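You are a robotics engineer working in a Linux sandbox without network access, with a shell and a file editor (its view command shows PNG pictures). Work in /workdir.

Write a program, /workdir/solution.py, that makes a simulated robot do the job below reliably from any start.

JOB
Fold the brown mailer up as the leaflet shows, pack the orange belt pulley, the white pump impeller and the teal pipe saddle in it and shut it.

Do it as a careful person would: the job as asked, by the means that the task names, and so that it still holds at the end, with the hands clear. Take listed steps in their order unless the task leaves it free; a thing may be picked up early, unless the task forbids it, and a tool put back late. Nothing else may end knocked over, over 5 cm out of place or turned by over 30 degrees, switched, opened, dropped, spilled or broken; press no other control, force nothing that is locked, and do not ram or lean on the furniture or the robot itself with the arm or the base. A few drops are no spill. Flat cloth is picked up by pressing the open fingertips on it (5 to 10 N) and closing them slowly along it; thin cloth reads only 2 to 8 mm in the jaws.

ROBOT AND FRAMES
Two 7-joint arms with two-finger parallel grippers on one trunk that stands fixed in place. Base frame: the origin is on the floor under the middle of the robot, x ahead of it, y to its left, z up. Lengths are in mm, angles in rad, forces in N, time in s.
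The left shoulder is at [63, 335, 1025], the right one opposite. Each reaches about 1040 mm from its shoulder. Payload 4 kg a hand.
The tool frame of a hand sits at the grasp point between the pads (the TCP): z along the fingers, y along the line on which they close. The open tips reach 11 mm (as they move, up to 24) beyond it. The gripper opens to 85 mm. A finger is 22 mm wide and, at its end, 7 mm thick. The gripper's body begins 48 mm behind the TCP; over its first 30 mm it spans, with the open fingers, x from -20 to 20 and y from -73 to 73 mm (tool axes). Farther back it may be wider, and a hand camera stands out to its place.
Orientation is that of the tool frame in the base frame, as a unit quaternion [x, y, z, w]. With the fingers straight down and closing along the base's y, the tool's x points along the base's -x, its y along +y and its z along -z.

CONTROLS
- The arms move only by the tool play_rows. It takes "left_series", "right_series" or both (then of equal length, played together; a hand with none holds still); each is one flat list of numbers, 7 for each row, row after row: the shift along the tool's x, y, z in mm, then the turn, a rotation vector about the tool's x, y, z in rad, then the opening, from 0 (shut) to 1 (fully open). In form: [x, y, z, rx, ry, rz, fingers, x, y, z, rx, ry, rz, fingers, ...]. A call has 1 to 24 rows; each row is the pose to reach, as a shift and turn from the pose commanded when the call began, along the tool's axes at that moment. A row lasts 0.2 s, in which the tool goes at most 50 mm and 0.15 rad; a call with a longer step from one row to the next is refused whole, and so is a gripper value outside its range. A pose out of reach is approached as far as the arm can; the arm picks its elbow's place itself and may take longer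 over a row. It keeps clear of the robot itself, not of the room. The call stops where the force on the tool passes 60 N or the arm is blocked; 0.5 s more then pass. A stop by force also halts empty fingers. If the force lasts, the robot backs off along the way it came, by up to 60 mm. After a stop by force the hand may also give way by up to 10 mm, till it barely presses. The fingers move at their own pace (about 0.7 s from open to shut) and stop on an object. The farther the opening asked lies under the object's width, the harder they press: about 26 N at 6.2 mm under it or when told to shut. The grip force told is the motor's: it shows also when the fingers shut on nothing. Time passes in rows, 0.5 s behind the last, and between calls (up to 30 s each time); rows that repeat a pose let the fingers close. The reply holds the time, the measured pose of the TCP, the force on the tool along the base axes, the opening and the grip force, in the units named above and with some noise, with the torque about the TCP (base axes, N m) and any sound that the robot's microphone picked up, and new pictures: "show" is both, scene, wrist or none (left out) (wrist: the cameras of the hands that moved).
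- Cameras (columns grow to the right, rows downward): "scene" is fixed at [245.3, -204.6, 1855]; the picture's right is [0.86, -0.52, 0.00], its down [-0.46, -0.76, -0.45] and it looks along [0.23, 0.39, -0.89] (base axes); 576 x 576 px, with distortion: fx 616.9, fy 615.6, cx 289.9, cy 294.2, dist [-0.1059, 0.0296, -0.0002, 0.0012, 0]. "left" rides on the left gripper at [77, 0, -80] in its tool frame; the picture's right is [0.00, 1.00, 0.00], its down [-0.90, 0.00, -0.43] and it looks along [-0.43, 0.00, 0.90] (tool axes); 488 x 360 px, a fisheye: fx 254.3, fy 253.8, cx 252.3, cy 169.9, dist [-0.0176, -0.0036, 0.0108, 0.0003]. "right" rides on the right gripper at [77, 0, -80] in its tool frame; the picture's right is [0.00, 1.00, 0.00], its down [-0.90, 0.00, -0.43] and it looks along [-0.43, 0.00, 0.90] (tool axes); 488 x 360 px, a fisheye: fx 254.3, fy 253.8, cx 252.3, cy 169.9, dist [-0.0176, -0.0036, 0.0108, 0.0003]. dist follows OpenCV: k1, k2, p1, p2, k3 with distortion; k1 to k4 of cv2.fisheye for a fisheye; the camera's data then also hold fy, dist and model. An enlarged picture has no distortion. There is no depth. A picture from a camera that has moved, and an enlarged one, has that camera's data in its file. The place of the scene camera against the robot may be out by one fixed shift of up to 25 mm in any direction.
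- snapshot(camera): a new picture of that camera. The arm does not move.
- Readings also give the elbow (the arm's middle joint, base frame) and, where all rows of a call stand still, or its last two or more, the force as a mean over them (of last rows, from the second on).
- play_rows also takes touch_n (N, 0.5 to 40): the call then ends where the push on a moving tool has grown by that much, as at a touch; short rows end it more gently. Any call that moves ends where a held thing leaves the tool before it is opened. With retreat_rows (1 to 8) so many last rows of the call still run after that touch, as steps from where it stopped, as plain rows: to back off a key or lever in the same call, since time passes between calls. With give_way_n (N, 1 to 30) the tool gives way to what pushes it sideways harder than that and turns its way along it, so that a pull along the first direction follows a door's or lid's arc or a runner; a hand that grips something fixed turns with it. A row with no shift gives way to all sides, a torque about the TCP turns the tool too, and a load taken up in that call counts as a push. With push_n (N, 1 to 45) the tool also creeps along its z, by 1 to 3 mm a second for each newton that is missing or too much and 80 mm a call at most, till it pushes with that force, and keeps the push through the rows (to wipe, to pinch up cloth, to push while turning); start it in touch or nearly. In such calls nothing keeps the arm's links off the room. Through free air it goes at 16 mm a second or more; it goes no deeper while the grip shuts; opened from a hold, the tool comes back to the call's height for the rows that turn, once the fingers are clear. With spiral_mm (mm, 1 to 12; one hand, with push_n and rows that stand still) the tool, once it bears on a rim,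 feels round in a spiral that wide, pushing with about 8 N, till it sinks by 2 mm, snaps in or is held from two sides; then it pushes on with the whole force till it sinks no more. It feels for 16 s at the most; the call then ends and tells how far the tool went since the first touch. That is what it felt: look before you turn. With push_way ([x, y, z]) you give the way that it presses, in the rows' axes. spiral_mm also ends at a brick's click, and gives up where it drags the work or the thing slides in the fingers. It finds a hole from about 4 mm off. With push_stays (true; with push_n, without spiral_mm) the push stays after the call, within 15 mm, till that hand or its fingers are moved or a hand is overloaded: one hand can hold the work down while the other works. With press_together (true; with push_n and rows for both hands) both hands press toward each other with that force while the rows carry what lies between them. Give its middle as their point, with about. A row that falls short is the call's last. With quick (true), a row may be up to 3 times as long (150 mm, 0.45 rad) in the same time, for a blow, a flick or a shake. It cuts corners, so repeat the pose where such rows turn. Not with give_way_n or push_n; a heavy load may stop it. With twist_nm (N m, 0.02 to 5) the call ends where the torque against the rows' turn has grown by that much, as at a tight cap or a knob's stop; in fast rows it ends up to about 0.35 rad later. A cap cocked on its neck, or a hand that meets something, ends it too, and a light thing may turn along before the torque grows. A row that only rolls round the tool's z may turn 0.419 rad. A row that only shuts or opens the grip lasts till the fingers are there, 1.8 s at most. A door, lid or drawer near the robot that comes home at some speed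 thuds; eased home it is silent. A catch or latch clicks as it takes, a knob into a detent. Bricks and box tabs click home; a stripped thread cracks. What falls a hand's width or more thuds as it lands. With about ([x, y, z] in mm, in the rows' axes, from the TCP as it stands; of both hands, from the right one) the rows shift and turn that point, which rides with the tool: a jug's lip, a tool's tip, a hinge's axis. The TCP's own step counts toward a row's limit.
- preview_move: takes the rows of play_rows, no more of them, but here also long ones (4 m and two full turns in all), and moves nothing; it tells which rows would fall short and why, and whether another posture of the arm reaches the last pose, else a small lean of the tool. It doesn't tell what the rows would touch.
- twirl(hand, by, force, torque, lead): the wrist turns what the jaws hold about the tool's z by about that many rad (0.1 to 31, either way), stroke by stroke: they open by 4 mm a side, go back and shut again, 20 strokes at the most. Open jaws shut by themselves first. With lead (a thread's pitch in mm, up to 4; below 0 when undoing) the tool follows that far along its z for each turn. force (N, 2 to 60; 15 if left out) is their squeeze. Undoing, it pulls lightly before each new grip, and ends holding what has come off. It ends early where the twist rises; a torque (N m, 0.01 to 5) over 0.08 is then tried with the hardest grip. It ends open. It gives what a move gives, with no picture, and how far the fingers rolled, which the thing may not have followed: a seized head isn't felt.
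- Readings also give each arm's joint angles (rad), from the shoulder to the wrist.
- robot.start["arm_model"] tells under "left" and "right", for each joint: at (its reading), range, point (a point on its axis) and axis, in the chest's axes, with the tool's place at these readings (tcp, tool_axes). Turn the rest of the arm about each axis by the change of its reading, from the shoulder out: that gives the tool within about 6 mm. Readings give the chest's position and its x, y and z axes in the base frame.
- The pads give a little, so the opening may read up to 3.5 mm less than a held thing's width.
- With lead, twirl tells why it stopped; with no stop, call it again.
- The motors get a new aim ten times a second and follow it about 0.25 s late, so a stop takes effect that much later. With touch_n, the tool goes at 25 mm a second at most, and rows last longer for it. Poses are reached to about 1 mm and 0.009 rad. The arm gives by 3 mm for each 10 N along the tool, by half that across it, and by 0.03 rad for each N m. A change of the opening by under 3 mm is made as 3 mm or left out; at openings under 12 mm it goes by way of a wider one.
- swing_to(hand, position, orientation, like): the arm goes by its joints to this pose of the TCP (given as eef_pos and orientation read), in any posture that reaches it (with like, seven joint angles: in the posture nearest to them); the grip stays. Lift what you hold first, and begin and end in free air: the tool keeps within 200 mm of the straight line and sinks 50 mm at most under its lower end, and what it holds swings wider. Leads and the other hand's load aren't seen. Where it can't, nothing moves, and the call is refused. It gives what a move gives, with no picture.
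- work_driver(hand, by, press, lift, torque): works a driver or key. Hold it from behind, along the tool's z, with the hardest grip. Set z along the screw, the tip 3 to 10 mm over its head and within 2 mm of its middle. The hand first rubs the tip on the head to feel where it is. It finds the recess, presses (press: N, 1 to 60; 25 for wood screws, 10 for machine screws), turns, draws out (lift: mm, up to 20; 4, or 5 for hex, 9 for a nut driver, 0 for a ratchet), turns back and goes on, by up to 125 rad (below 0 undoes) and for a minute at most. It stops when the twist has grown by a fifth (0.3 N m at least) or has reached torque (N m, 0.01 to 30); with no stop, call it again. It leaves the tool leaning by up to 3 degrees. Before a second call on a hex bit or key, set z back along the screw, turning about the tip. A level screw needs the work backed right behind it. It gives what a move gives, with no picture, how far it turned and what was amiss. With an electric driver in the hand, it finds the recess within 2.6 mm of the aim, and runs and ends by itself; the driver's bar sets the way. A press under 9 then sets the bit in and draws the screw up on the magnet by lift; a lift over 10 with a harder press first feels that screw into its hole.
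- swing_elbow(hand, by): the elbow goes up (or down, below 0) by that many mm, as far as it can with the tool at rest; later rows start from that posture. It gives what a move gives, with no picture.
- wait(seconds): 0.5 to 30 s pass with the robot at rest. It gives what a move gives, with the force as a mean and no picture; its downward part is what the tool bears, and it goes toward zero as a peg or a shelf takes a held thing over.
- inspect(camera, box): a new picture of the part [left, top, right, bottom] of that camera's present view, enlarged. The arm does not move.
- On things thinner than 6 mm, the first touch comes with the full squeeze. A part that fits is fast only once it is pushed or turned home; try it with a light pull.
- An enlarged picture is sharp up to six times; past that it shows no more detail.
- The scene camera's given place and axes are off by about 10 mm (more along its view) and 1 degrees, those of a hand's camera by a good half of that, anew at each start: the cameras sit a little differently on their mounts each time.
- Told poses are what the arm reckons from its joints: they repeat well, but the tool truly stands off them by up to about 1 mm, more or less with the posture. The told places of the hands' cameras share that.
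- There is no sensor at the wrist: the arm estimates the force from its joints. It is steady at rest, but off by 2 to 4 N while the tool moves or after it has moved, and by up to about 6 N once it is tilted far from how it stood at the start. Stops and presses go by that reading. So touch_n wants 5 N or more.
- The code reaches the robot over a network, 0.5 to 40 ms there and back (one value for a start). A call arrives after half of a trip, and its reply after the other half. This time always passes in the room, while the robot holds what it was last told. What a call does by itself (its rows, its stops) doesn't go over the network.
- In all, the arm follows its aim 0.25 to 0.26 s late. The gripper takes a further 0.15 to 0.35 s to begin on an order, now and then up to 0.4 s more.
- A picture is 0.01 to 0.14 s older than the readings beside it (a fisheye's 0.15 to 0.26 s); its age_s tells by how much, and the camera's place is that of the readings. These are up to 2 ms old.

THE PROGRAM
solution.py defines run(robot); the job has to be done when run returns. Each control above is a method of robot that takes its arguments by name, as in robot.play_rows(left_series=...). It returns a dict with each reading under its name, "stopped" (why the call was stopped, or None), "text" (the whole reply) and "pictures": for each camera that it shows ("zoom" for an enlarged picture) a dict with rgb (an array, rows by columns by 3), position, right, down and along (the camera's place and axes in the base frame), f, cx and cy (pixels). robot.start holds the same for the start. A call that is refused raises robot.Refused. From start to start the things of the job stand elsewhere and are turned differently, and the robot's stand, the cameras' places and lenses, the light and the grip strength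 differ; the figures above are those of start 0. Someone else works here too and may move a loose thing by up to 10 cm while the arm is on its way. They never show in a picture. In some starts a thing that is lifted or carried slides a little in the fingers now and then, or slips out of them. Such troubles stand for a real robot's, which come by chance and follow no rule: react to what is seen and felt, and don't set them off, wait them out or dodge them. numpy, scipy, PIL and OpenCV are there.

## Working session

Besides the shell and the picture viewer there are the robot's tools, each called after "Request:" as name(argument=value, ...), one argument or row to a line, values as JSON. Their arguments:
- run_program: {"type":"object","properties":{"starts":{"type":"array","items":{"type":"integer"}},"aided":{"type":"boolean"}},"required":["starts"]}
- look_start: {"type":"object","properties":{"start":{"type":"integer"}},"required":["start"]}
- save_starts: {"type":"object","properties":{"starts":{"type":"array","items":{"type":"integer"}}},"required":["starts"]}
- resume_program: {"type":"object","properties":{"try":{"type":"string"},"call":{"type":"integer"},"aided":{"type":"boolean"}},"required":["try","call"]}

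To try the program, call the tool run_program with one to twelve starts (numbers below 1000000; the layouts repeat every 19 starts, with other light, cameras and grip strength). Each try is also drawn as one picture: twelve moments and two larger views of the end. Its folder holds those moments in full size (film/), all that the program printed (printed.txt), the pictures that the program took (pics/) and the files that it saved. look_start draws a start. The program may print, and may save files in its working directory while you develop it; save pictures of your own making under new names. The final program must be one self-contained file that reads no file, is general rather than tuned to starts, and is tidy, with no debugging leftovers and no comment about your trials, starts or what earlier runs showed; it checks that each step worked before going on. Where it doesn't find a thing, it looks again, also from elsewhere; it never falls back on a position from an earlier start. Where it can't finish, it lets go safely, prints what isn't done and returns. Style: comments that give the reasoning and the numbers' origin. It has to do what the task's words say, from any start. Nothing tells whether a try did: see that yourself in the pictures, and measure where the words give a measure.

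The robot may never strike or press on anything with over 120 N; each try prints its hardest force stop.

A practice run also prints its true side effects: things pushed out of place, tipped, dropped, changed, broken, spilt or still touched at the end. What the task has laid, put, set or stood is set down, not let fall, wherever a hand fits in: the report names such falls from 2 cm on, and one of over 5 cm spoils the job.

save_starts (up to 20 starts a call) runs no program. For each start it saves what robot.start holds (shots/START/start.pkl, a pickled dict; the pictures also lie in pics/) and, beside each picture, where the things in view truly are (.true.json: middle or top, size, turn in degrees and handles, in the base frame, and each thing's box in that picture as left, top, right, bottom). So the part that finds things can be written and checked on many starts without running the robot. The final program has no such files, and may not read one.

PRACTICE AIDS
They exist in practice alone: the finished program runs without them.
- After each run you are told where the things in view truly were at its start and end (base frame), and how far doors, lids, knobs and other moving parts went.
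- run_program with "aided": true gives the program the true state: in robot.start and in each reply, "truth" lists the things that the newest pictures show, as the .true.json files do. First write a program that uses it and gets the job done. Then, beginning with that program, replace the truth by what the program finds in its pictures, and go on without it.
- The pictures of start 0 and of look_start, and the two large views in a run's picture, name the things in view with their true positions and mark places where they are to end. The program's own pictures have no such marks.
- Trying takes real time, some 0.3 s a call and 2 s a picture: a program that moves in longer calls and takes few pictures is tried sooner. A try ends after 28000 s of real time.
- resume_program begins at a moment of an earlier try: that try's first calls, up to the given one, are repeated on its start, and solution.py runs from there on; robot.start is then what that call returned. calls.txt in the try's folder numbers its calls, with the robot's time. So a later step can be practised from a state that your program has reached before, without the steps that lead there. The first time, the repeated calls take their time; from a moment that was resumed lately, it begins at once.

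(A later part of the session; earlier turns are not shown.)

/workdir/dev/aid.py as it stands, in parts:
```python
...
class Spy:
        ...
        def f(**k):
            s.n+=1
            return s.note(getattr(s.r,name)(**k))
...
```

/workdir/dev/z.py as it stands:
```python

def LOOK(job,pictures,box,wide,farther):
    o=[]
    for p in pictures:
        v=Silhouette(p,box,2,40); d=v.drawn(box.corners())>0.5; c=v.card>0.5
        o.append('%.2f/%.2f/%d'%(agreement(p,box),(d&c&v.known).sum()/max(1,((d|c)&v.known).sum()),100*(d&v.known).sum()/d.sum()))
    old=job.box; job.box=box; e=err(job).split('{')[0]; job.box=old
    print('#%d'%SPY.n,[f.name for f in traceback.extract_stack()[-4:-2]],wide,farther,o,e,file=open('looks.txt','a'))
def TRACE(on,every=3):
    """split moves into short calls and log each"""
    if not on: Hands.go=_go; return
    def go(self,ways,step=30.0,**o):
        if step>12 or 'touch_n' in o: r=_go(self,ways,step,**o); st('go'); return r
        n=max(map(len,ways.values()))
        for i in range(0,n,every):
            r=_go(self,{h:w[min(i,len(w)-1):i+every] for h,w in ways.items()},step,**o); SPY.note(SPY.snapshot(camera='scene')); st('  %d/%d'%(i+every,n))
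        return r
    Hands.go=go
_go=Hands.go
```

```bash
cd /workdir && ls runs/092_start834822 && cat runs/092_start834822/printed.txt && tail -40 runs/092_start834822/calls.txt | cut -c1-260; cat mk2.sh; cat dev/drv.py
```

```text
calls.txt
film
film.png
pics
printed.txt
solution.py
Stopped: left hand out of reach, approached as far as the arm can: row 3 (row 3: joint 1, 3, 7 at its end (1 is at the shoulder); short by 3.0 mm and 0.07 rad). Not done: roll over and lock its sides; pack the orange belt pulley; pack the white pump impeller; pack the teal pipe saddle; fold its tuck and wings; shut it.
167 403.6 s play_rows
168 405.7 s play_rows
169 406.8 s play_rows
170 408.3 s play_rows
171 410.2 s play_rows
172 411.3 s play_rows
173 413.8 s play_rows
174 417.3 s swing_to
175 418.0 s play_rows
176 419.4 s play_rows
177 420.4 s wait
178 420.4 s snapshot
179 423.2 s play_rows
180 425.5 s play_rows
181 427.2 s play_rows
182 429.5 s play_rows
183 430.8 s play_rows
184 433.3 s play_rows
185 434.0 s play_rows
186 439.2 s swing_to
187 440.6 s play_rows
188 441.9 s play_rows
189 442.9 s wait
190 442.9 s snapshot
191 445.3 s play_rows
192 446.4 s play_rows
193 447.9 s play_rows
194 453.2 s play_rows
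195 454.3 s play_rows
196 457.8 s wait
197 459.9 s play_rows
198 463.0 s play_rows
199 468.3 s play_rows
200 469.4 s play_rows
201 471.7 s play_rows
202 473.0 s play_rows
203 475.5 s play_rows
204 476.8 s play_rows
205 478.1 s play_rows
206 480.6 s play_rows
#!/bin/bash
# usage: mk2.sh "python list of stages" ["('057_start3',call)"]
(cat src/[a-y]_*.py dev/model.py dev/geo.py dev/aid.py dev/drv.py dev/z.py; echo "def run(robot): drive(robot,$1,${2:-None})") > solution.py; python3 -m py_compile solution.py

# ---- dev driver
import time,traceback,glob,os
PICS=[]
_photo=Job.photo
def photo(self,hand):
    p=_photo(self,hand); PICS.append(dict(shot=p.shot,hand=hand,balls=self.hands.balls(),n=SPY.n,truth={k:v for k,v in SPY.T.items()},seen=set(SPY.seen),mount=self.cameras[hand].mount.copy(),box=self.box and (self.box.origin,self.box.yaw,self.box.angles))); return p
Job.photo=photo
_postures=Chain.postures
def postures(self,poses):
    import itertools
    J=_postures(self,poses); j=next(J); m=self.margin(j,poses); J=itertools.chain([j],J)
    if m<0.12: log('   #%d margin %.2f %s'%(SPY.n,m,[f.name for f in traceback.extract_stack()[-5:-2]]))
    return J
Chain.postures=postures
ALL=['survey','take_front_wall','fold_back_wall','make_room_for_sides','overbend_back_wall',('fold_ears','left'),('hand_over','left'),('fold_ears','right'),('nudge_back_wall','right'),('fold_side','right'),('take_side','right'),('let_go','left'),('fold_side','left'),'make_room_for_packing']+[('pack',n) for n in PARTS]+[('retire','right'),('take_side','left'),'back_to_bench','bend_tuck',('fold_wing','right'),('take_side','right'),('let_go','left'),('fold_wing','left'),'press_left_wall',('let_go','right'),'shut_lid',('retire','left'),('retire','right')]
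def st(tag):
    if 'brown mailer' in SPY.T: SPY.st(tag)
    else: log('#%d'%SPY.n,tag)
def err(job):
    if 'brown mailer' not in SPY.T or job.box is None: return ''
    m=SPY.mailer(); b=job.box
    return 'err %s %.1f %s'%((m.axes.T@(b.origin-m.origin)).round(1).tolist(),b.yaw-m.yaw,{n:round(b.angles[n]-m.angles[n]) for n in CREASES if abs(b.angles[n]-m.angles[n])>2.5 and n in SPY.seen})
def plain(x):
    if type(x).__name__ in('Pose','Mailer','Camera','Room'): return ('@'+type(x).__name__,{k:plain(v) for k,v in x.__dict__.items()})
    if isinstance(x,dict): return {k:plain(v) for k,v in x.items()}
    if isinstance(x,list): return [plain(v) for v in x]
    return x
def unplain(x):
    if isinstance(x,tuple) and len(x)==2 and isinstance(x[0],str) and x[0][:1]=='@':
        c=globals()[x[0][1:]]; o=c.__new__(c); o.__dict__.update({k:unplain(v) for k,v in x[1].items()}); return o
    if isinstance(x,dict): return {k:unplain(v) for k,v in x.items()}
    if isinstance(x,list): return [unplain(v) for v in x]
    return x
DEPTH=[0]
def wrap(name):
    f=getattr(Job,name)
    def g(job,*a):
        t=time.time(); DEPTH[0]+=1
        try: r=f(job,*a)
        except Exception as e:
            if DEPTH[0]==1:
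                st('FAILED'); log(''.join(traceback.format_exc().splitlines(True)[-9:]) if not isinstance(e,Trouble) else repr(e)+' '+' '.join(f.name+':%d'%f.lineno for f in traceback.extract_tb(e.__traceback__)))
            raise
        finally: DEPTH[0]-=1
        if DEPTH[0]==0:
            st('== '+' '.join([name,*map(str,a)])+' %.0fs '%(time.time()-t)+err(job))
            pickle.dump(plain({**{k:v for k,v in job.__dict__.items() if k!='hands'},'aim':job.hands.aim,'T':SPY.T}),open('state_%d.pkl'%SPY.n,'wb'))
        return r
    setattr(Job,name,g)
for name in {s[0] if isinstance(s,tuple) else s for s in ALL}: wrap(name)
_init=Job.__init__
def init(self,robot):
    global JOB
    _init(self,robot); JOB=self
Job.__init__=init
_run=run
def drive(robot,stages,resume=None):
    global SPY
    SPY=Spy(robot)
    if stages is ALL and not resume: _run(SPY)
    else:
        job=Job(SPY)
        if resume:
            S=unplain(pickle.load(open(glob.glob('/workdir/runs/%s*/state_%d.pkl'%resume)[0],'rb'))); SPY.n=resume[1]; SPY.T={**S.pop('T'),**SPY.T}; job.hands.aim=S.pop('aim'); job.__dict__.update(S)
        try:
            for s in stages:
                if callable(s): s(job); continue
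                s=s if isinstance(s,tuple) else (s,)
                getattr(job,s[0])(*s[1:])
        except Exception as e: log(repr(e))
    pickle.dump(PICS,open('pics.pkl','wb'))
```

```bash
cd /workdir && cat src/i_pack.py src/j_lid.py
```

```text
    # ---- packing
    # The knuckles are wider than the room beside a part, so the hand leans toward the mailer's
    # middle for the two discs. All stays clear of where the wings and the tuck come down.

    PLACES = {"orange belt pulley": (38, 15, 24, 208),        # u, v, the hand's lean and its heading
              "white pump impeller": (-38, 15, 24, -28),
              "teal pipe saddle": (0, -22, 0, 0)}

    def make_room_for_packing(self):
        def poses(box):
            return {"right": [self.side_grip(box, "right"), self.over(box),
                              box.pose((38, 15, 15), 24, 208, -90).back(95)],
                    "left": [self.side_grip(box, "left")]}

        self.hands.move("left", self.hands.aim["left"].back(60))
        self.retire("left")
        ground = RIM[(np.abs(RIM[:, 0]) < 140) & (np.abs(RIM[:, 1]) < 55)]
        self.carry("right", self.find_place(
            [(x, y, 0.1 * abs(x - 475) + 0.1 * abs(y - 150))
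             for x in range(430, 520, 10) for y in range(60, 260, 10)], poses, ground))
        self.bench = self.box
        self.let_go("right")

    @staticmethod
    def over(box):
        """From here the camera looks down into the open mailer."""
        return box.pose((0, 5, 150), 5, -90, -90, OPEN)

    def lying_at(self, x, y):
        """The middle of a part that lies in the tray, whose floor is 4 mm thick."""
        return np.array([x, y, self.box.origin[2] + 4 + PART_HEIGHT / 2])

    def grasp(self, picture, name, middle, facing):
        """The grip that leaves most room to the arm and keeps off the mailer and the other parts.
        The saddle is taken by the ends of its feet, which are on its broader side."""
        length, width = PARTS[name]
        others = [find_part(picture, other, middle, 70) for other in PARTS if other != name]
        tip = middle - 2 * UP + heading(facing) * 5 * (length > width)
        cameras = (facing, facing + 180) if length > width else range(0, 360, 30)

        def drawback(camera, lean):
            pose = Pose(tip, attitude(lean, camera, camera), length + 20)
            room = min(self.box.clearance(hand_balls(p)) for p in (pose, self.near_view(pose)))
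            roll = self.hands.chains["right"].roll(pose)
            backs = tip + np.outer([1, -1], pose.axes[:, 1]) * (pose.gap / 2 + FINGER_Y)
            crowded = sum(np.maximum(28 - np.linalg.norm(backs - other[0], axis=1), 0).sum()
                          for other in others if other)
            return (self.want({"right": [pose, self.near_view(pose)]}) + max(25 - room, 0) + 5 * crowded
                    + 0.3 * abs(lean) + 0.03 * abs(roll - 120) + 2 * max(abs(roll) - 145, 0))

        camera, lean = min(((camera, lean) for camera in cameras for lean in (0, 12, -12, 24, -24)),
                           key=lambda choice: drawback(*choice))
        return Pose(tip, attitude(lean, camera, camera), length + 20)

    @staticmethod
    def near_view(grip):
        return grip.moved(grip.axes @ [-40, 0, -90]).jaws(OPEN)

    def sightings(self, name, near):
        """Look round the table from high up, first about near. Gives each picture that shows the part."""
        for x, y in (near[:2], (480, -190), (480, -420), (640, -150), (340, -150), (450, 60), near[:2]):
            spot = self.lying_at(x, y)
            home = unit((self.hands.chains["right"].points[1] - spot) * [1, 1, 0])
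            views = [gaze(spot + UP * 400 + home * nearer, spot, 90) for nearer in range(40, 300, 20)]
            self.hands.move("right", self.hands.aim["right"].raised(spot[2] + 280), step=40, roughly=True)
            self.hands.swing("right", next((v for v in views if self.slack("right", v) > 30), views[-1]))
            picture = self.photo("right")
            part = find_part(picture, name, spot, 300)
            if part:
                yield picture, part

    def aim_at(self, name, near):
        """Bring the hand over a part, looking again until it lies where it was last seen."""
        hands = self.hands
        for picture, part in self.sightings(name, near):
            grip = self.grasp(picture, name, *part)
            view = self.near_view(grip)
            hands.swing("right", view.raised(self.box.origin[2] + 290), view, *self.way_in(grip))
            hands.move("right", view, step=40, roughly=True)
            for _ in range(4):
                picture = self.photo("right")
                before, part = part[0], find_part(picture, name, part[0], 130)
                if not part:
                    break
                grip = self.grasp(picture, name, *part)
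                st('near %s %s'%(part[0]-SPY.T[name]['centre'],round((part[1]-SPY.T[name]['yaw'])%360)))
                if np.linalg.norm(part[0] - before) < 10:
                    return grip, part[0]
                hands.move("right", *self.rolling(self.near_view(grip)), roughly=True)
        raise Trouble(f"the {name} was not found")

    def rolling(self, goal):
        return self.hands.chains["right"].rolling(self.hands.aim["right"], goal)

    def way_in(self, start):
        """From a part's place to over the mailer: low round the lid's wing, or else over the lid."""
        over, beside = self.over(self.box).jaws(start.gap), self.box.local(start.tip)[0]
        if beside > 150:
            first = start.moved(self.box.axes[:, 0] * max(0, 250 - beside))
            last = Pose(self.box.at(250, 0, 45), over.axes, over.gap)
        else:
            first, last = (pose.raised(self.box.origin[2] + 270) for pose in (start, over))
        return [first, *self.hands.chains["right"].rolling(first, last), last.raised(over.tip[2] - 30), over]

    def holds(self, name):
        return abs(self.hands.width("right") - PARTS[name][0] + 1) < 4

    def pick(self, name, grip):
        hands = self.hands
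        hands.move("right", *self.rolling(grip.back(70)), grip.back(30), roughly=True)
        hands.move("right", grip, step=5, touch_n=10, roughly=True)
        if hands.measured("right").tip[2] < grip.tip[2] + 5:        # or a finger stands on something
            hands.jaws("right", PARTS[name][0] - 10)
        st('gripped')
        if not self.holds(name):
            raise Trouble(f"the {name} is not in the jaws")
        self.taken_from = hands.aim["right"]
        hands.move("right", hands.aim["right"].moved(35 * UP), step=12)

    def put(self, name, grip, middle):
        """Carry the part low as far as it can be, and set it down on the mailer's floor."""
        hands, (u, v, lean, toward), gap = self.hands, self.PLACES[name], self.hands.aim["right"].gap
        hands.move("right", *self.way_in(hands.aim["right"]), step=30)
        self.look("right")
        axes = self.box.attitude(lean, toward, -90)
        tilt = np.arccos(min(1, (axes @ grip.axes.T)[2, 2]))
        height = CARD + 1 + PARTS[name][1] / 2 * np.sin(tilt) + PART_HEIGHT / 2 * np.cos(tilt)
        place = Pose(self.box.at(u, v, 0), axes, gap)
        place.tip[2] += height + (axes @ grip.axes.T @ (grip.tip - middle))[2]
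        hands.move("right", place.back(95), place.back(70), step=20)
        hands.move("right", place, step=5, touch_n=10)
        st('down '+err(self))
        if not self.holds(name) or hands.measured("right").tip[2] > place.tip[2] + PART_HEIGHT + 8:
            raise Trouble(f"the {name} did not come down on the mailer's floor")
        hands.jaws("right", PARTS[name][0] + 8)
        self.taken_from = None
        hands.move("right", hands.aim["right"].back(95), self.over(self.box), step=15)

    def empty_hand(self):
        """Take a part that is still in the jaws back to where it lay, and open them."""
        hands, high = self.hands, self.box.origin[2] + 270
        if self.taken_from and hands.width("right") > self.taken_from.gap + 4:
            hands.move("right", hands.aim["right"].back(70), hands.aim["right"].back(70).raised(high), roughly=True)
            hands.move("right", *self.rolling(self.taken_from.raised(high)), self.taken_from.moved(35 * UP))
            hands.move("right", self.taken_from, step=5, touch_n=10, roughly=True)
        self.taken_from = None
        hands.jaws("right", min(OPEN, hands.width("right") + 12), loose=True)
        hands.move("right", hands.aim["right"].back(110), loose=True, roughly=True)

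    def seen_in_mailer(self, name):
        self.hands.move("right", self.over(self.box))
        picture, = self.look("right")
        part = find_part(picture, name, self.box.at(0, 0, CARD + PART_HEIGHT / 2), 70)
        m=SPY.mailer(); st('in box %s true %s'%(part and self.box.local(part[0]), (SPY.T[name]['centre']-m.origin)@m.axes))
        return bool(part) and all(np.abs(self.box.local(part[0])[:2]) < (FLOOR_U, FLOOR_V))

    def pack(self, name):
        """A part that is missed, or slips out of the fingers, is looked for again. It may have
        fallen into the mailer. One that was felt to land on its floor need not show there."""
        near = self.lying_at(480, -190)
        for _ in range(6):
            grip, near = self.aim_at(name, near)
            try:
                self.pick(name, grip)
                self.put(name, grip, near)
                felt = True
            except Trouble as trouble:
                print(f"{name}: {trouble}")
                st('RETRY '+str(trouble))
                felt, near = False, self.lying_at(*self.hands.measured("right").tip[:2])
                self.empty_hand()
                self.ready("right", self.over(self.box))
            before = self.box.origin
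            if self.seen_in_mailer(name) or felt and np.linalg.norm(self.box.origin - before) < 10:
                return
        raise Trouble(f"the {name} was lost again and again")

    # ---- the lid

    def back_to_bench(self):
        """If the mailer has been moved while no hand held it, slide it back into easy reach."""
        if np.linalg.norm(self.box.origin - self.bench.origin) > 25 or abs(self.box.yaw - SQUARE) > 10:
            self.carry("left", self.bench.bent(self.box.angles))

    def bend_tuck(self):
        """Pushed, the lid would yield before the tuck's new crease. So the right hand takes the tuck
        from the side and turns it; it keeps 68 degrees of 125."""
        hands = self.hands

        def pinching(angle, gap=0, u=54):
            box = self.box.bent({"tuck": angle})
            along, out, face = box.frame("tuck")[0].T
            return Pose(box.on("tuck", u, TUCK_V + 38), np.array([-out, face, -along]).T, gap)

        self.peek("right", 90, [pinching(0, 30, 190), pinching(0), pinching(125), pinching(68, 24, 190)],
                  ["lid", "tuck"])
        st('peek '+err(self))
        for _ in self.until_folded("right", ["tuck"], 50, ["lid"]):
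            angle = self.box.angles["tuck"]
            hands.move("right", pinching(angle, 36, 200), step=40)
            hands.move("right", pinching(angle, 36, 110), pinching(angle, 36), step=20)
            hands.jaws("right", 0)
            if hands.holds_card("right"):
                hands.move("right", *map(pinching, span(angle, 125, 7)), step=10, loose=True)
                hands.wait(4)
                angle = 68
                hands.move("right", *map(pinching, span(125, angle, 7)), step=10, loose=True)
            hands.jaws("right", 24, loose=True)
            hands.move("right", pinching(angle, 24, 200), step=25, loose=True)
            self.box = self.box.bent({"tuck": angle})

    def fold_wing(self, hand):
        """A wing is pushed round to 153 degrees and springs back to 90. The lid gives a little
        with the push, first forward and then back."""
        hands, s, name = self.hands, SIDE[hand], f"{hand} wing"

        def pushing(angle):
            toward, lid = (np.interp(angle, [0, 30, 90, 160], values)
                           for values in ([10, 7, 0, -10], [0, 8, 0, -4]))
            return self.box.bent({name: angle, "lid": self.box.angles["lid"] + lid}).behind(
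                name, s * (WING_U + 42), LID_V + 33, self.box.attitude(65, mirrored(hand, toward), 90))

        self.peek(hand, 90, [pushing(-25), pushing(153), pushing(65)], ["lid", "tuck"])
        st('peek '+err(self))
        aside = self.box.axes @ [s * 80, 0, 25]
        for _ in self.until_folded(hand, [name], 60, ["lid"]):
            hands.move(hand, pushing(-25).moved(aside), step=40)
            hands.move(hand, *map(pushing, span(-25, 153, 10)), step=10)
            hands.wait(6)
            hands.move(hand, *map(pushing, span(153, 65, 10)), pushing(65).moved(aside), step=10)
            self.box = self.box.bent({name: 90})

    def press_left_wall(self):
        """A grip would be in the wing's way, so the left hand holds the mailer down by the outer
        edge of its wall, with about 30 N."""
        def hold():
            return self.box.pose((-95, 0, WALL), 18, 180, 180)

        self.peek("left", 180, [hold()])
        self.hands.move("left", hold().moved(self.box.axes @ [-60, 0, 60]), hold().moved(8 * UP), step=25)
        self.hands.move("left", hold().moved(-14 * UP), step=5)

    def shut_lid(self):
        """The open jaws straddle the corner of lid and tuck and keep the tuck turned in till it
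        is behind the front wall. Then the shut tips press the lid home."""
        hands = self.hands

        def tilted(tilt, tuck=90):
            return self.box.bent({"lid": tilt + 90 - self.box.angles["back"], "tuck": tuck})

        def straddling(tilt, tuck, r, lean, wider=0):
            box, axes = tilted(tilt, tuck), self.box.attitude(lean, -90, 0)
            front, face = box.on("tuck", 12, TUCK_V + r, -CARD / 2), box.frame("lid")[0][:, 2]
            gap = (front - box.on("lid", 0, TUCK_V, -CARD / 2)) @ face / (axes[:, 1] @ face)
            return Pose(front - axes[:, 1] * gap / 2, axes, gap + wider)

        def pressing(tilt, behind, gap=0):
            rear = tilted(tilt).on("lid", 12, TUCK_V - behind, -CARD / 2)
            return Pose(rear - self.box.axes[:, 1] * gap / 2, self.box.attitude(0, 0, 0), gap)

        closing = [(20, 112, 42, 0), (30, 112, 42, 5), (40, 113, 42, 12), (50, 113, 42, 20), (56, 113, 41, 23),
                   (62, 112, 36, 23), (68, 108, 29, 20), (74, 103, 21, 16), (80, 98, 12, 8)]
        self.peek("right", 0, [straddling(*stage) for stage in closing[::4]], ["lid"])
        tuck = self.box.angles["tuck"]
        for _ in range(3):
            tilt = self.lid_tilt()
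            if tilt < 60:
                first = straddling(tilt, tuck, 45, np.interp(tilt, [20, 56], [0, 23]), 12)
                hands.move("right", first.moved(self.box.axes @ [150, 0, 50]), first.moved(30 * UP), step=40)
                stages = [(tilt + 3, 95, 44, 0, 10), (tilt + 5, 112, 42, 0)] if tilt < 15 else []
                stages += [stage for stage in closing if stage[0] > tilt]
                hands.move("right", first, *[straddling(*stage) for stage in stages], step=8, loose=True)
            else:
                hands.move("right", pressing(tilt, 40, 56).moved(40 * UP), pressing(tilt, 40, 56), step=15)
            hands.move("right", *[pressing(tilt, 40, 56) for tilt in (85, 94)], step=4, loose=True)
            hands.wait(8)
            st('pressed')
            hands.move("right", pressing(90, 40, 56).moved(20 * UP), step=8, loose=True)
            hands.move("right", self.view("right", 0), loose=True)
            hands.wait(4)
            self.box = tilted(91, 89)
            self.look("right", creases=["lid", "tuck"])
            st('shut? '+err(self))
            if self.lid_tilt() > 86 and self.box.angles["tuck"] > 75:
                break
        else:
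            raise Trouble("the lid does not stay shut")
        hands.move("left", hands.aim["left"].moved(30 * UP), hands.aim["left"].moved(30 * UP).back(90), loose=True)

    def lid_tilt(self):
        """0 upright, 90 shut."""
        return self.box.angles["lid"] + self.box.angles["back"] - 90
```

```bash
cd /workdir && cat dev/aid.py; cat dev/z.py | head -40; cat lg.sh lf.sh mkfinal.sh
```

```text
# ---- dev: truth and logging
import pickle
np.set_printoptions(precision=1, suppress=True, linewidth=200)
LOG=open('log.txt','w')
def log(*a): print(*a,file=LOG,flush=True)
def short_name(n):
    n=n.replace('brown mailer ','')
    return {'front wall':'front','back wall':'back','tuck flap':'tuck'}.get(n,n.replace('lid wing','wing').replace('outer wall','outer').replace('wall top','top').replace('inner wall','inner'))
class Spy:
    def __init__(s,robot,n0=0):
        s.r=robot; s.Refused=robot.Refused; s.start=dict(robot.start); s.T={}; s.seen=set(); s.n=n0; s.last=robot.start; s.minhh=1e9; s.minq=(9,''); s.minel=1e9
        if 'arm_model' not in s.start: s.start.update(MODEL)
        s.note(s.start)
    def note(s,r):
        if r.get('truth'): s.seen=set()
        for t in r.get('truth') or []: s.T[short_name(t['name'])]=t; s.seen.add(short_name(t['name']))
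        if 'left_eef_pos' in r:
            s.last=r; P=[]
            for h in SIDE:
                ax=Rotation.from_quat(r[h+'_orientation']).as_matrix(); g=min(85,r[h+'_grip_width'])
                P.append(Pose(r[h+'_eef_pos']+ax[:,2]*finger_reach(g),ax,g))
                q=np.array(r[h+'_joint angles']); lim=np.array(MODEL['arm_model'][h]['range'])
                mg=np.minimum(q-lim[:,0],lim[:,1]-q); s.minq=min(s.minq,(mg.min(),h[0]+str(mg.argmin()+1))); s.minel=min(s.minel,r[h+'_elbow'][2])
            s.P=P; s.minhh=min(s.minhh,hh_dist(*P))
            ex=[x for x in r['text'].split('\n') if not x.startswith(('clock','left_','right_','chest','left joints','right joints')) and 'as much as was asked' not in x]
            if ex: log('   #%d'%s.n,' '.join(ex)[:230])
        return r
    def __getattr__(s,name):
        def f(**k):
            s.n+=1
            return s.note(getattr(s.r,name)(**k))
        return f
    def mailer(s):
        T=s.T; m=T['brown mailer']; A={n:T[n]['now'] for n in CREASES if n in T}
        return Mailer([m['centre'][0],m['centre'][1],740.],m['yaw'],A)
    def st(s,tag,ref=None):
        m=s.mailer(); t=s.T['brown mailer']; ref=ref or m
        ab=lambda n:''.join(w[0] for w in n.split()) if ' ' in n else n
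        a=' '.join('%s%s%.0f'%(ab(n),'=' if n in s.seen else '~',v) for n,v in m.angles.items() if abs(v)>1.5)
        hs=' '.join('%s%s d%s f%s g%.0f'%(h[0].upper(),(m.axes.T@(P.tip-m.origin)).round(0).astype(int).tolist(),(m.axes.T@(P.tcp-JOB.hands.aim[h].tcp)).round(0).astype(int).tolist(),(m.axes.T@s.last[h+'_force']).round(0).astype(int).tolist(),s.last[h+'_grip_width']) for h,P in zip(SIDE,s.P)).replace(', ',',')
        log('#%d'%s.n,tag,'|',a,'|',[int(x) for x in t['centre']],int(t['yaw']),t['tilt'],'|',hs,'| hh%.0f q%.2f%s el%.0f sw%d,%d'%(s.minhh,*s.minq,s.minel,*[swivel_of(Chain(s.start,h),s.last[h+'_joint angles']) for h in SIDE]))
        s.minhh=1e9; s.minq=(9,''); s.minel=1e9

def LOOK(job,pictures,box,wide,farther):
    o=[]
    for p in pictures:
        v=Silhouette(p,box,2,40); d=v.drawn(box.corners())>0.5; c=v.card>0.5
        o.append('%.2f/%.2f/%d'%(agreement(p,box),(d&c&v.known).sum()/max(1,((d|c)&v.known).sum()),100*(d&v.known).sum()/d.sum()))
    old=job.box; job.box=box; e=err(job).split('{')[0]; job.box=old
    print('#%d'%SPY.n,[f.name for f in traceback.extract_stack()[-4:-2]],wide,farther,o,e,file=open('looks.txt','a'))
def TRACE(on,every=3):
    """split moves into short calls and log each"""
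    if not on: Hands.go=_go; return
    def go(self,ways,step=30.0,**o):
        if step>12 or 'touch_n' in o: r=_go(self,ways,step,**o); st('go'); return r
        n=max(map(len,ways.values()))
        for i in range(0,n,every):
            r=_go(self,{h:w[min(i,len(w)-1):i+every] for h,w in ways.items()},step,**o); SPY.note(SPY.snapshot(camera='scene')); st('  %d/%d'%(i+every,n))
        return r
    Hands.go=go
_go=Hands.go
#!/bin/bash
# lg.sh [s|a] [grep pattern]: logs of the newest run (all its starts)
n=$(ls runs | tail -1 | cut -d_ -f1); date +%T
for d in runs/${n}_*; do echo "--- $d"
if [ "$1" = s ]; then sed -E 's/ (rfe|rbe|lfe|lbe|ro|lo|rt|lt|ri|li)[=~][0-9]+//g' $d/log.txt; else cat $d/log.txt; fi | grep -E "${2:-.}" | cut -c1-330; head -c 600 $d/printed.txt 2>/dev/null; done
#!/bin/bash
# lf.sh [n last lines] [run number]: warnings and the end of each log
n=${2:-$(ls runs | tail -1 | cut -d_ -f1)}; date +%T
for d in runs/${n}_*; do echo "--- $d"; grep -E "^   #" $d/log.txt | grep -v "heard: click" | sed 's/; the commanded pose is now the measured one//' | cut -c1-150; grep -vE "^   #" $d/log.txt | tail -${1:-2} | sed -E 's/ d\[[-0-9,]*\]//g' | cut -c1-340;  head -c 400 $d/printed.txt 2>/dev/null; done
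#!/bin/bash
# builds the final, self-contained solution.py from src (debug lines stripped)
cat src/[a-y]_*.py | grep -vE "^\s*(st\(|LOOK\(|m=SPY)" > solution.py; python3 -m py_compile solution.py && ! grep -nE "SPY|err\(|LOOK" solution.py; wc -l solution.py
```

View /workdir/runs/092_start834822/film.png

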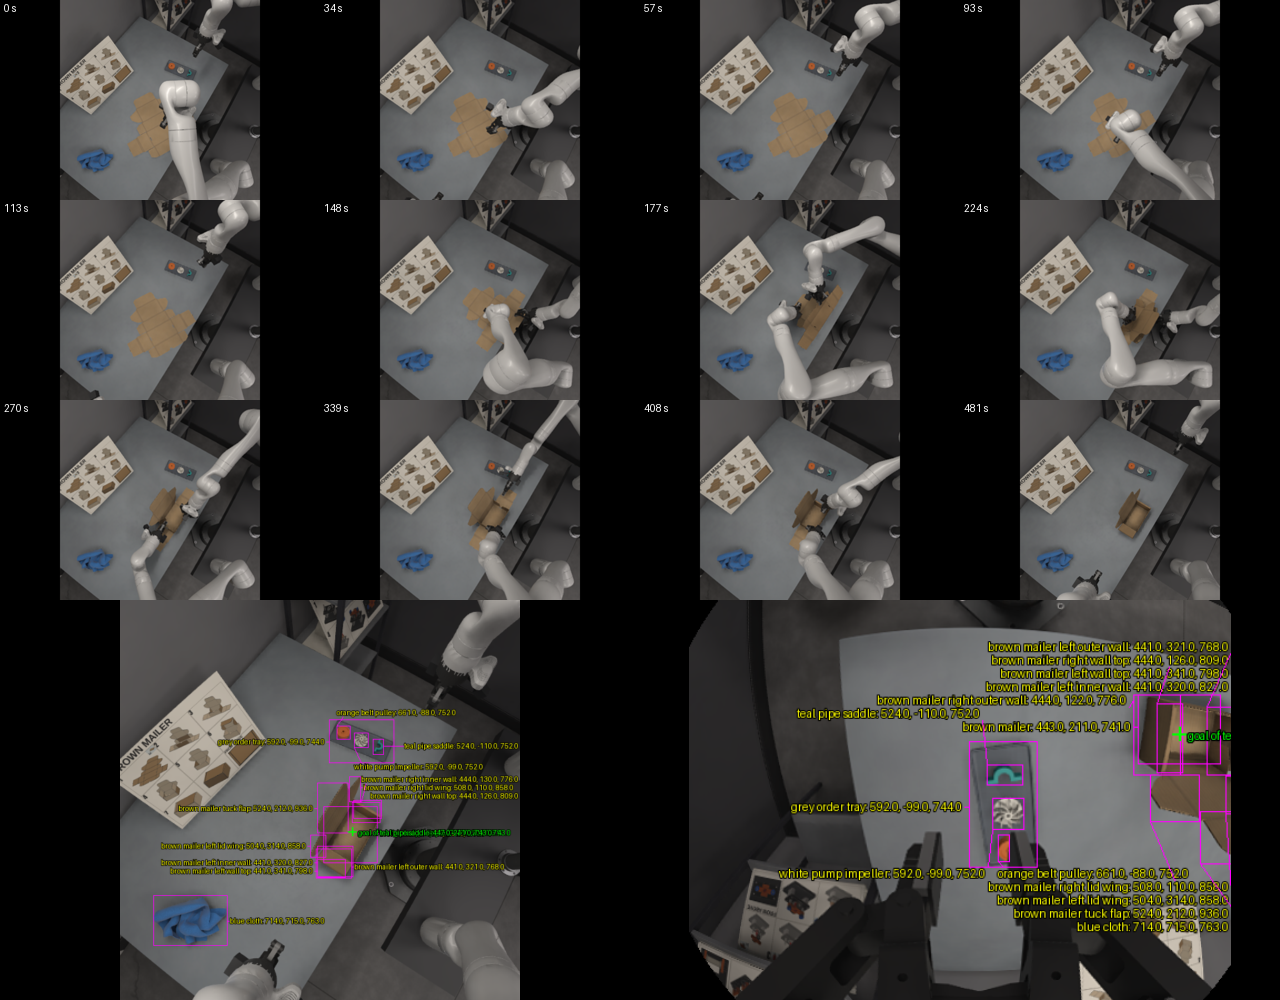

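```bash
cd /workdir && cp solution.py solution_092.py && python3 - <<'E'
s=open('dev/aid.py').read()
if 'joints.txt' not in s:
    s=s.replace("            s.P=P; s.minhh","            print(s.n,[f.name for f in traceback.extract_stack() if f.name in dir(Job)][-2:],*[' '.join('%5.2f'%x for x in r[h+'_joint angles'])+' el%d |'%r[h+'_elbow'][2] for h in ('left','right')],file=JL,flush=True)\n            s.P=P; s.minhh")
    s=s.replace("LOG=open('log.txt','w')","LOG=open('log.txt','w'); JL=open('joints.txt','w')")
    open('dev/aid.py','w').write(s)
E
./mk2.sh ALL; grep -n "range" dev/model.py | head -3 | cut -c1-900
```

```text
1:MODEL={'arm_model': {'left': {'at': [-0.19565, 0.44436, -0.65939, 1.5029, 0.27768, 1.28945, 2.64784], 'range': [[-3.05433, 3.05433], [-2.19911, 2.19911], [-3.05433, 3.05433], [0.03491, 2.53073], [-3.05433, 3.05433], [-2.04204, 2.04204], [-3.05433, 3.05433]], 'point': [[60.0, 330.0, -128.4], [59.0, 335.3, 0.0], [146.4, 359.1, 189.9], [232.7, 371.1, 381.6], [406.5, 270.5, 325.3], [496.0, 222.1, 295.9], [495.9, 222.0, 128.5]], 'axis': [[0.0, 0.0, -1.0], [-0.1944, 0.9809, 0.0], [0.4217, 0.0836, 0.9029], [0.3888, 0.8829, -0.2634], [0.8458, -0.4554, -0.2778], [0.4741, 0.8805, -0.0001], [-0.0001, 0.0, -1.0]], 'slides': [False, False, False, False, False, False, False], 'tcp': [495.9, 222.0, -13.6], 'tool_axes': [[-1.0, 0.0002, 0.0001], [0.0002, 1.0, 0.0], [-0.0001, 0.0, -1.0]]}, 'right': {'at': [-0.08063, 0.525, -0.68626, 1.37061, 0.33179, 1.35944, 2.53265], 'range': [[-3.05433, 3.05433], [-2
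```

Request:
run_program(
  starts=[834822],
  aided=true,
)

```text
start 834822: the program ran to its end; ended at 481 s after 206 calls; force stops 0; side effects: none; picture: runs/093_start834822/film.png
truly, at the start (base frame, mm): brown mailer middle [462.0, 342.0, 741.0], turned -118.0 degrees; orange belt pulley middle [661.0, -88.0, 752.0], turned 99.0 degrees; brown mailer inside top [466.0, 340.0, 743.0], turned -118.0 degrees; white pump impeller middle [592.0, -99.0, 752.0], turned 99.0 degrees; teal pipe saddle middle [524.0, -110.0, 752.0], turned 99.0 degrees; grey order tray middle [592.0, -99.0, 744.0], turned 99.0 degrees; brown mailer right back ear middle [487.0, 207.0, 741.0], turned to 0.0 degrees (shut 90.0, open 0.0); brown mailer back wall middle [538.0, 302.0, 741.0], turned to -0.0 degrees (shut 90.0, open 0.0); brown mailer right outer wall middle [406.0, 233.0, 741.0], turned to -0.0 degrees (shut 90.0, open 0.0); brown mailer right wall top middle [388.0, 200.0, 741.0], turned to -0.0 degrees (shut 90.0, open 0.0); brown mailer right front ear middle [338.0, 285.0, 741.0], turned to -0.0 degrees (shut 90.0, open 0.0); brown mailer front wall middle [387.0, 381.0, 741.0], turned to 0.0 degrees (shut 90.0, open 0.0); brown mailer right lid wing middle [565.0, 173.0, 741.0], turned to 0.0 degrees (shut 90.0, open 0.0); brown mailer lid middle [612.0, 263.0, 741.0], turned to -0.0 degrees (shut 90.0, open 0.0); brown mailer right inner wall middle [371.0, 168.0, 741.0], turned to -0.0 degrees (shut 90.0, open 0.0); brown mailer left back ear middle [586.0, 398.0, 741.0], turned to 0.0 degrees (shut 90.0, open 0.0)
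truly, at the end (base frame, mm): brown mailer middle [442.0, 210.0, 741.0], turned -88.0 degrees; orange belt pulley middle [661.0, -88.0, 752.0], turned 99.0 degrees; brown mailer inside top [446.0, 211.0, 743.0], turned -88.0 degrees; white pump impeller middle [592.0, -99.0, 752.0], turned 99.0 degrees; teal pipe saddle middle [524.0, -110.0, 752.0], turned 99.0 degrees; brown mailer right lid wing middle [510.0, 111.0, 858.0], turned to 0.2 degrees (shut 90.0, open 0.0); grey order tray middle [592.0, -99.0, 744.0], turned 99.0 degrees; brown mailer left lid wing middle [502.0, 315.0, 858.0], turned to 1.1 degrees (shut 90.0, open 0.0); brown mailer left inner wall middle [438.0, 321.0, 827.0], turned to 19.6 degrees (shut 90.0, open 0.0); brown mailer right wall top middle [445.0, 125.0, 809.0], turned to 92.8 degrees (shut 90.0, open 0.0); brown mailer left wall top middle [437.0, 342.0, 797.0], turned to 56.4 degrees (shut 90.0, open 0.0); brown mailer right outer wall middle [445.0, 122.0, 776.0], turned to 89.6 degrees (shut 90.0, open 0.0); brown mailer tuck flap middle [525.0, 214.0, 936.0], turned to -1.0 degrees (shut 90.0, open 0.0); brown mailer right inner wall middle [445.0, 129.0, 776.0], turned to 86.6 degrees (shut 90.0, open 0.0); blue cloth middle [714.0, 715.0, 763.0], its own corners [[637.0, 738.0, 741.0], [644.0, 626.0, 747.0], [791.0, 749.0, 741.0], [698.0, 776.0, 758.0]], 21% lying open; brown mailer left outer wall middle [438.0, 321.0, 768.0], turned to 49.7 degrees (shut 90.0, open 0.0)
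truly, parts that move: brown mailer right back ear turns from 90 (shut) to 0 (open) degrees: 0 at the start, -51.8 to 157.3 on the way, 90.1 at the end; brown mailer back wall turns from 90 (shut) to 0 (open) degrees: -0 at the start, -1 to 154.6 on the way, 88.8 at the end; brown mailer right outer wall turns from 90 (shut) to 0 (open) degrees: -0 at the start, -0.1 to 90.4 on the way, 89.6 at the end; brown mailer right wall top turns from 90 (shut) to 0 (open) degrees: -0 at the start, -0 to 98.4 on the way, 92.8 at the end; brown mailer right front ear turns from 90 (shut) to 0 (open) degrees: -0 at the start, -0 to 154.8 on the way, 89.5 at the end; brown mailer front wall turns from 90 (shut) to 0 (open) degrees: 0 at the start, -16.5 to 90.8 on the way, 89.2 at the end; brown mailer right lid wing turns from 90 (shut) to 0 (open) degrees: 0 at the start, 0 to 0.3 on the way, 0.2 at the end; brown mailer lid turns from 90 (shut) to 0 (open) degrees: -0 at the start, -31.5 to 3.6 on the way, -12.2 at the end
Stopped: left hand out of reach, approached as far as the arm can: row 3 (row 3: joint 1, 3, 7 at its end (1 is at the shoulder); short by 3.0 mm and 0.052 rad). Not done: roll over and lock its sides; pack the orange belt pulley; pack the white pump impeller; pack the teal pipe saddle; fold its tuck and wings; shut it.
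```

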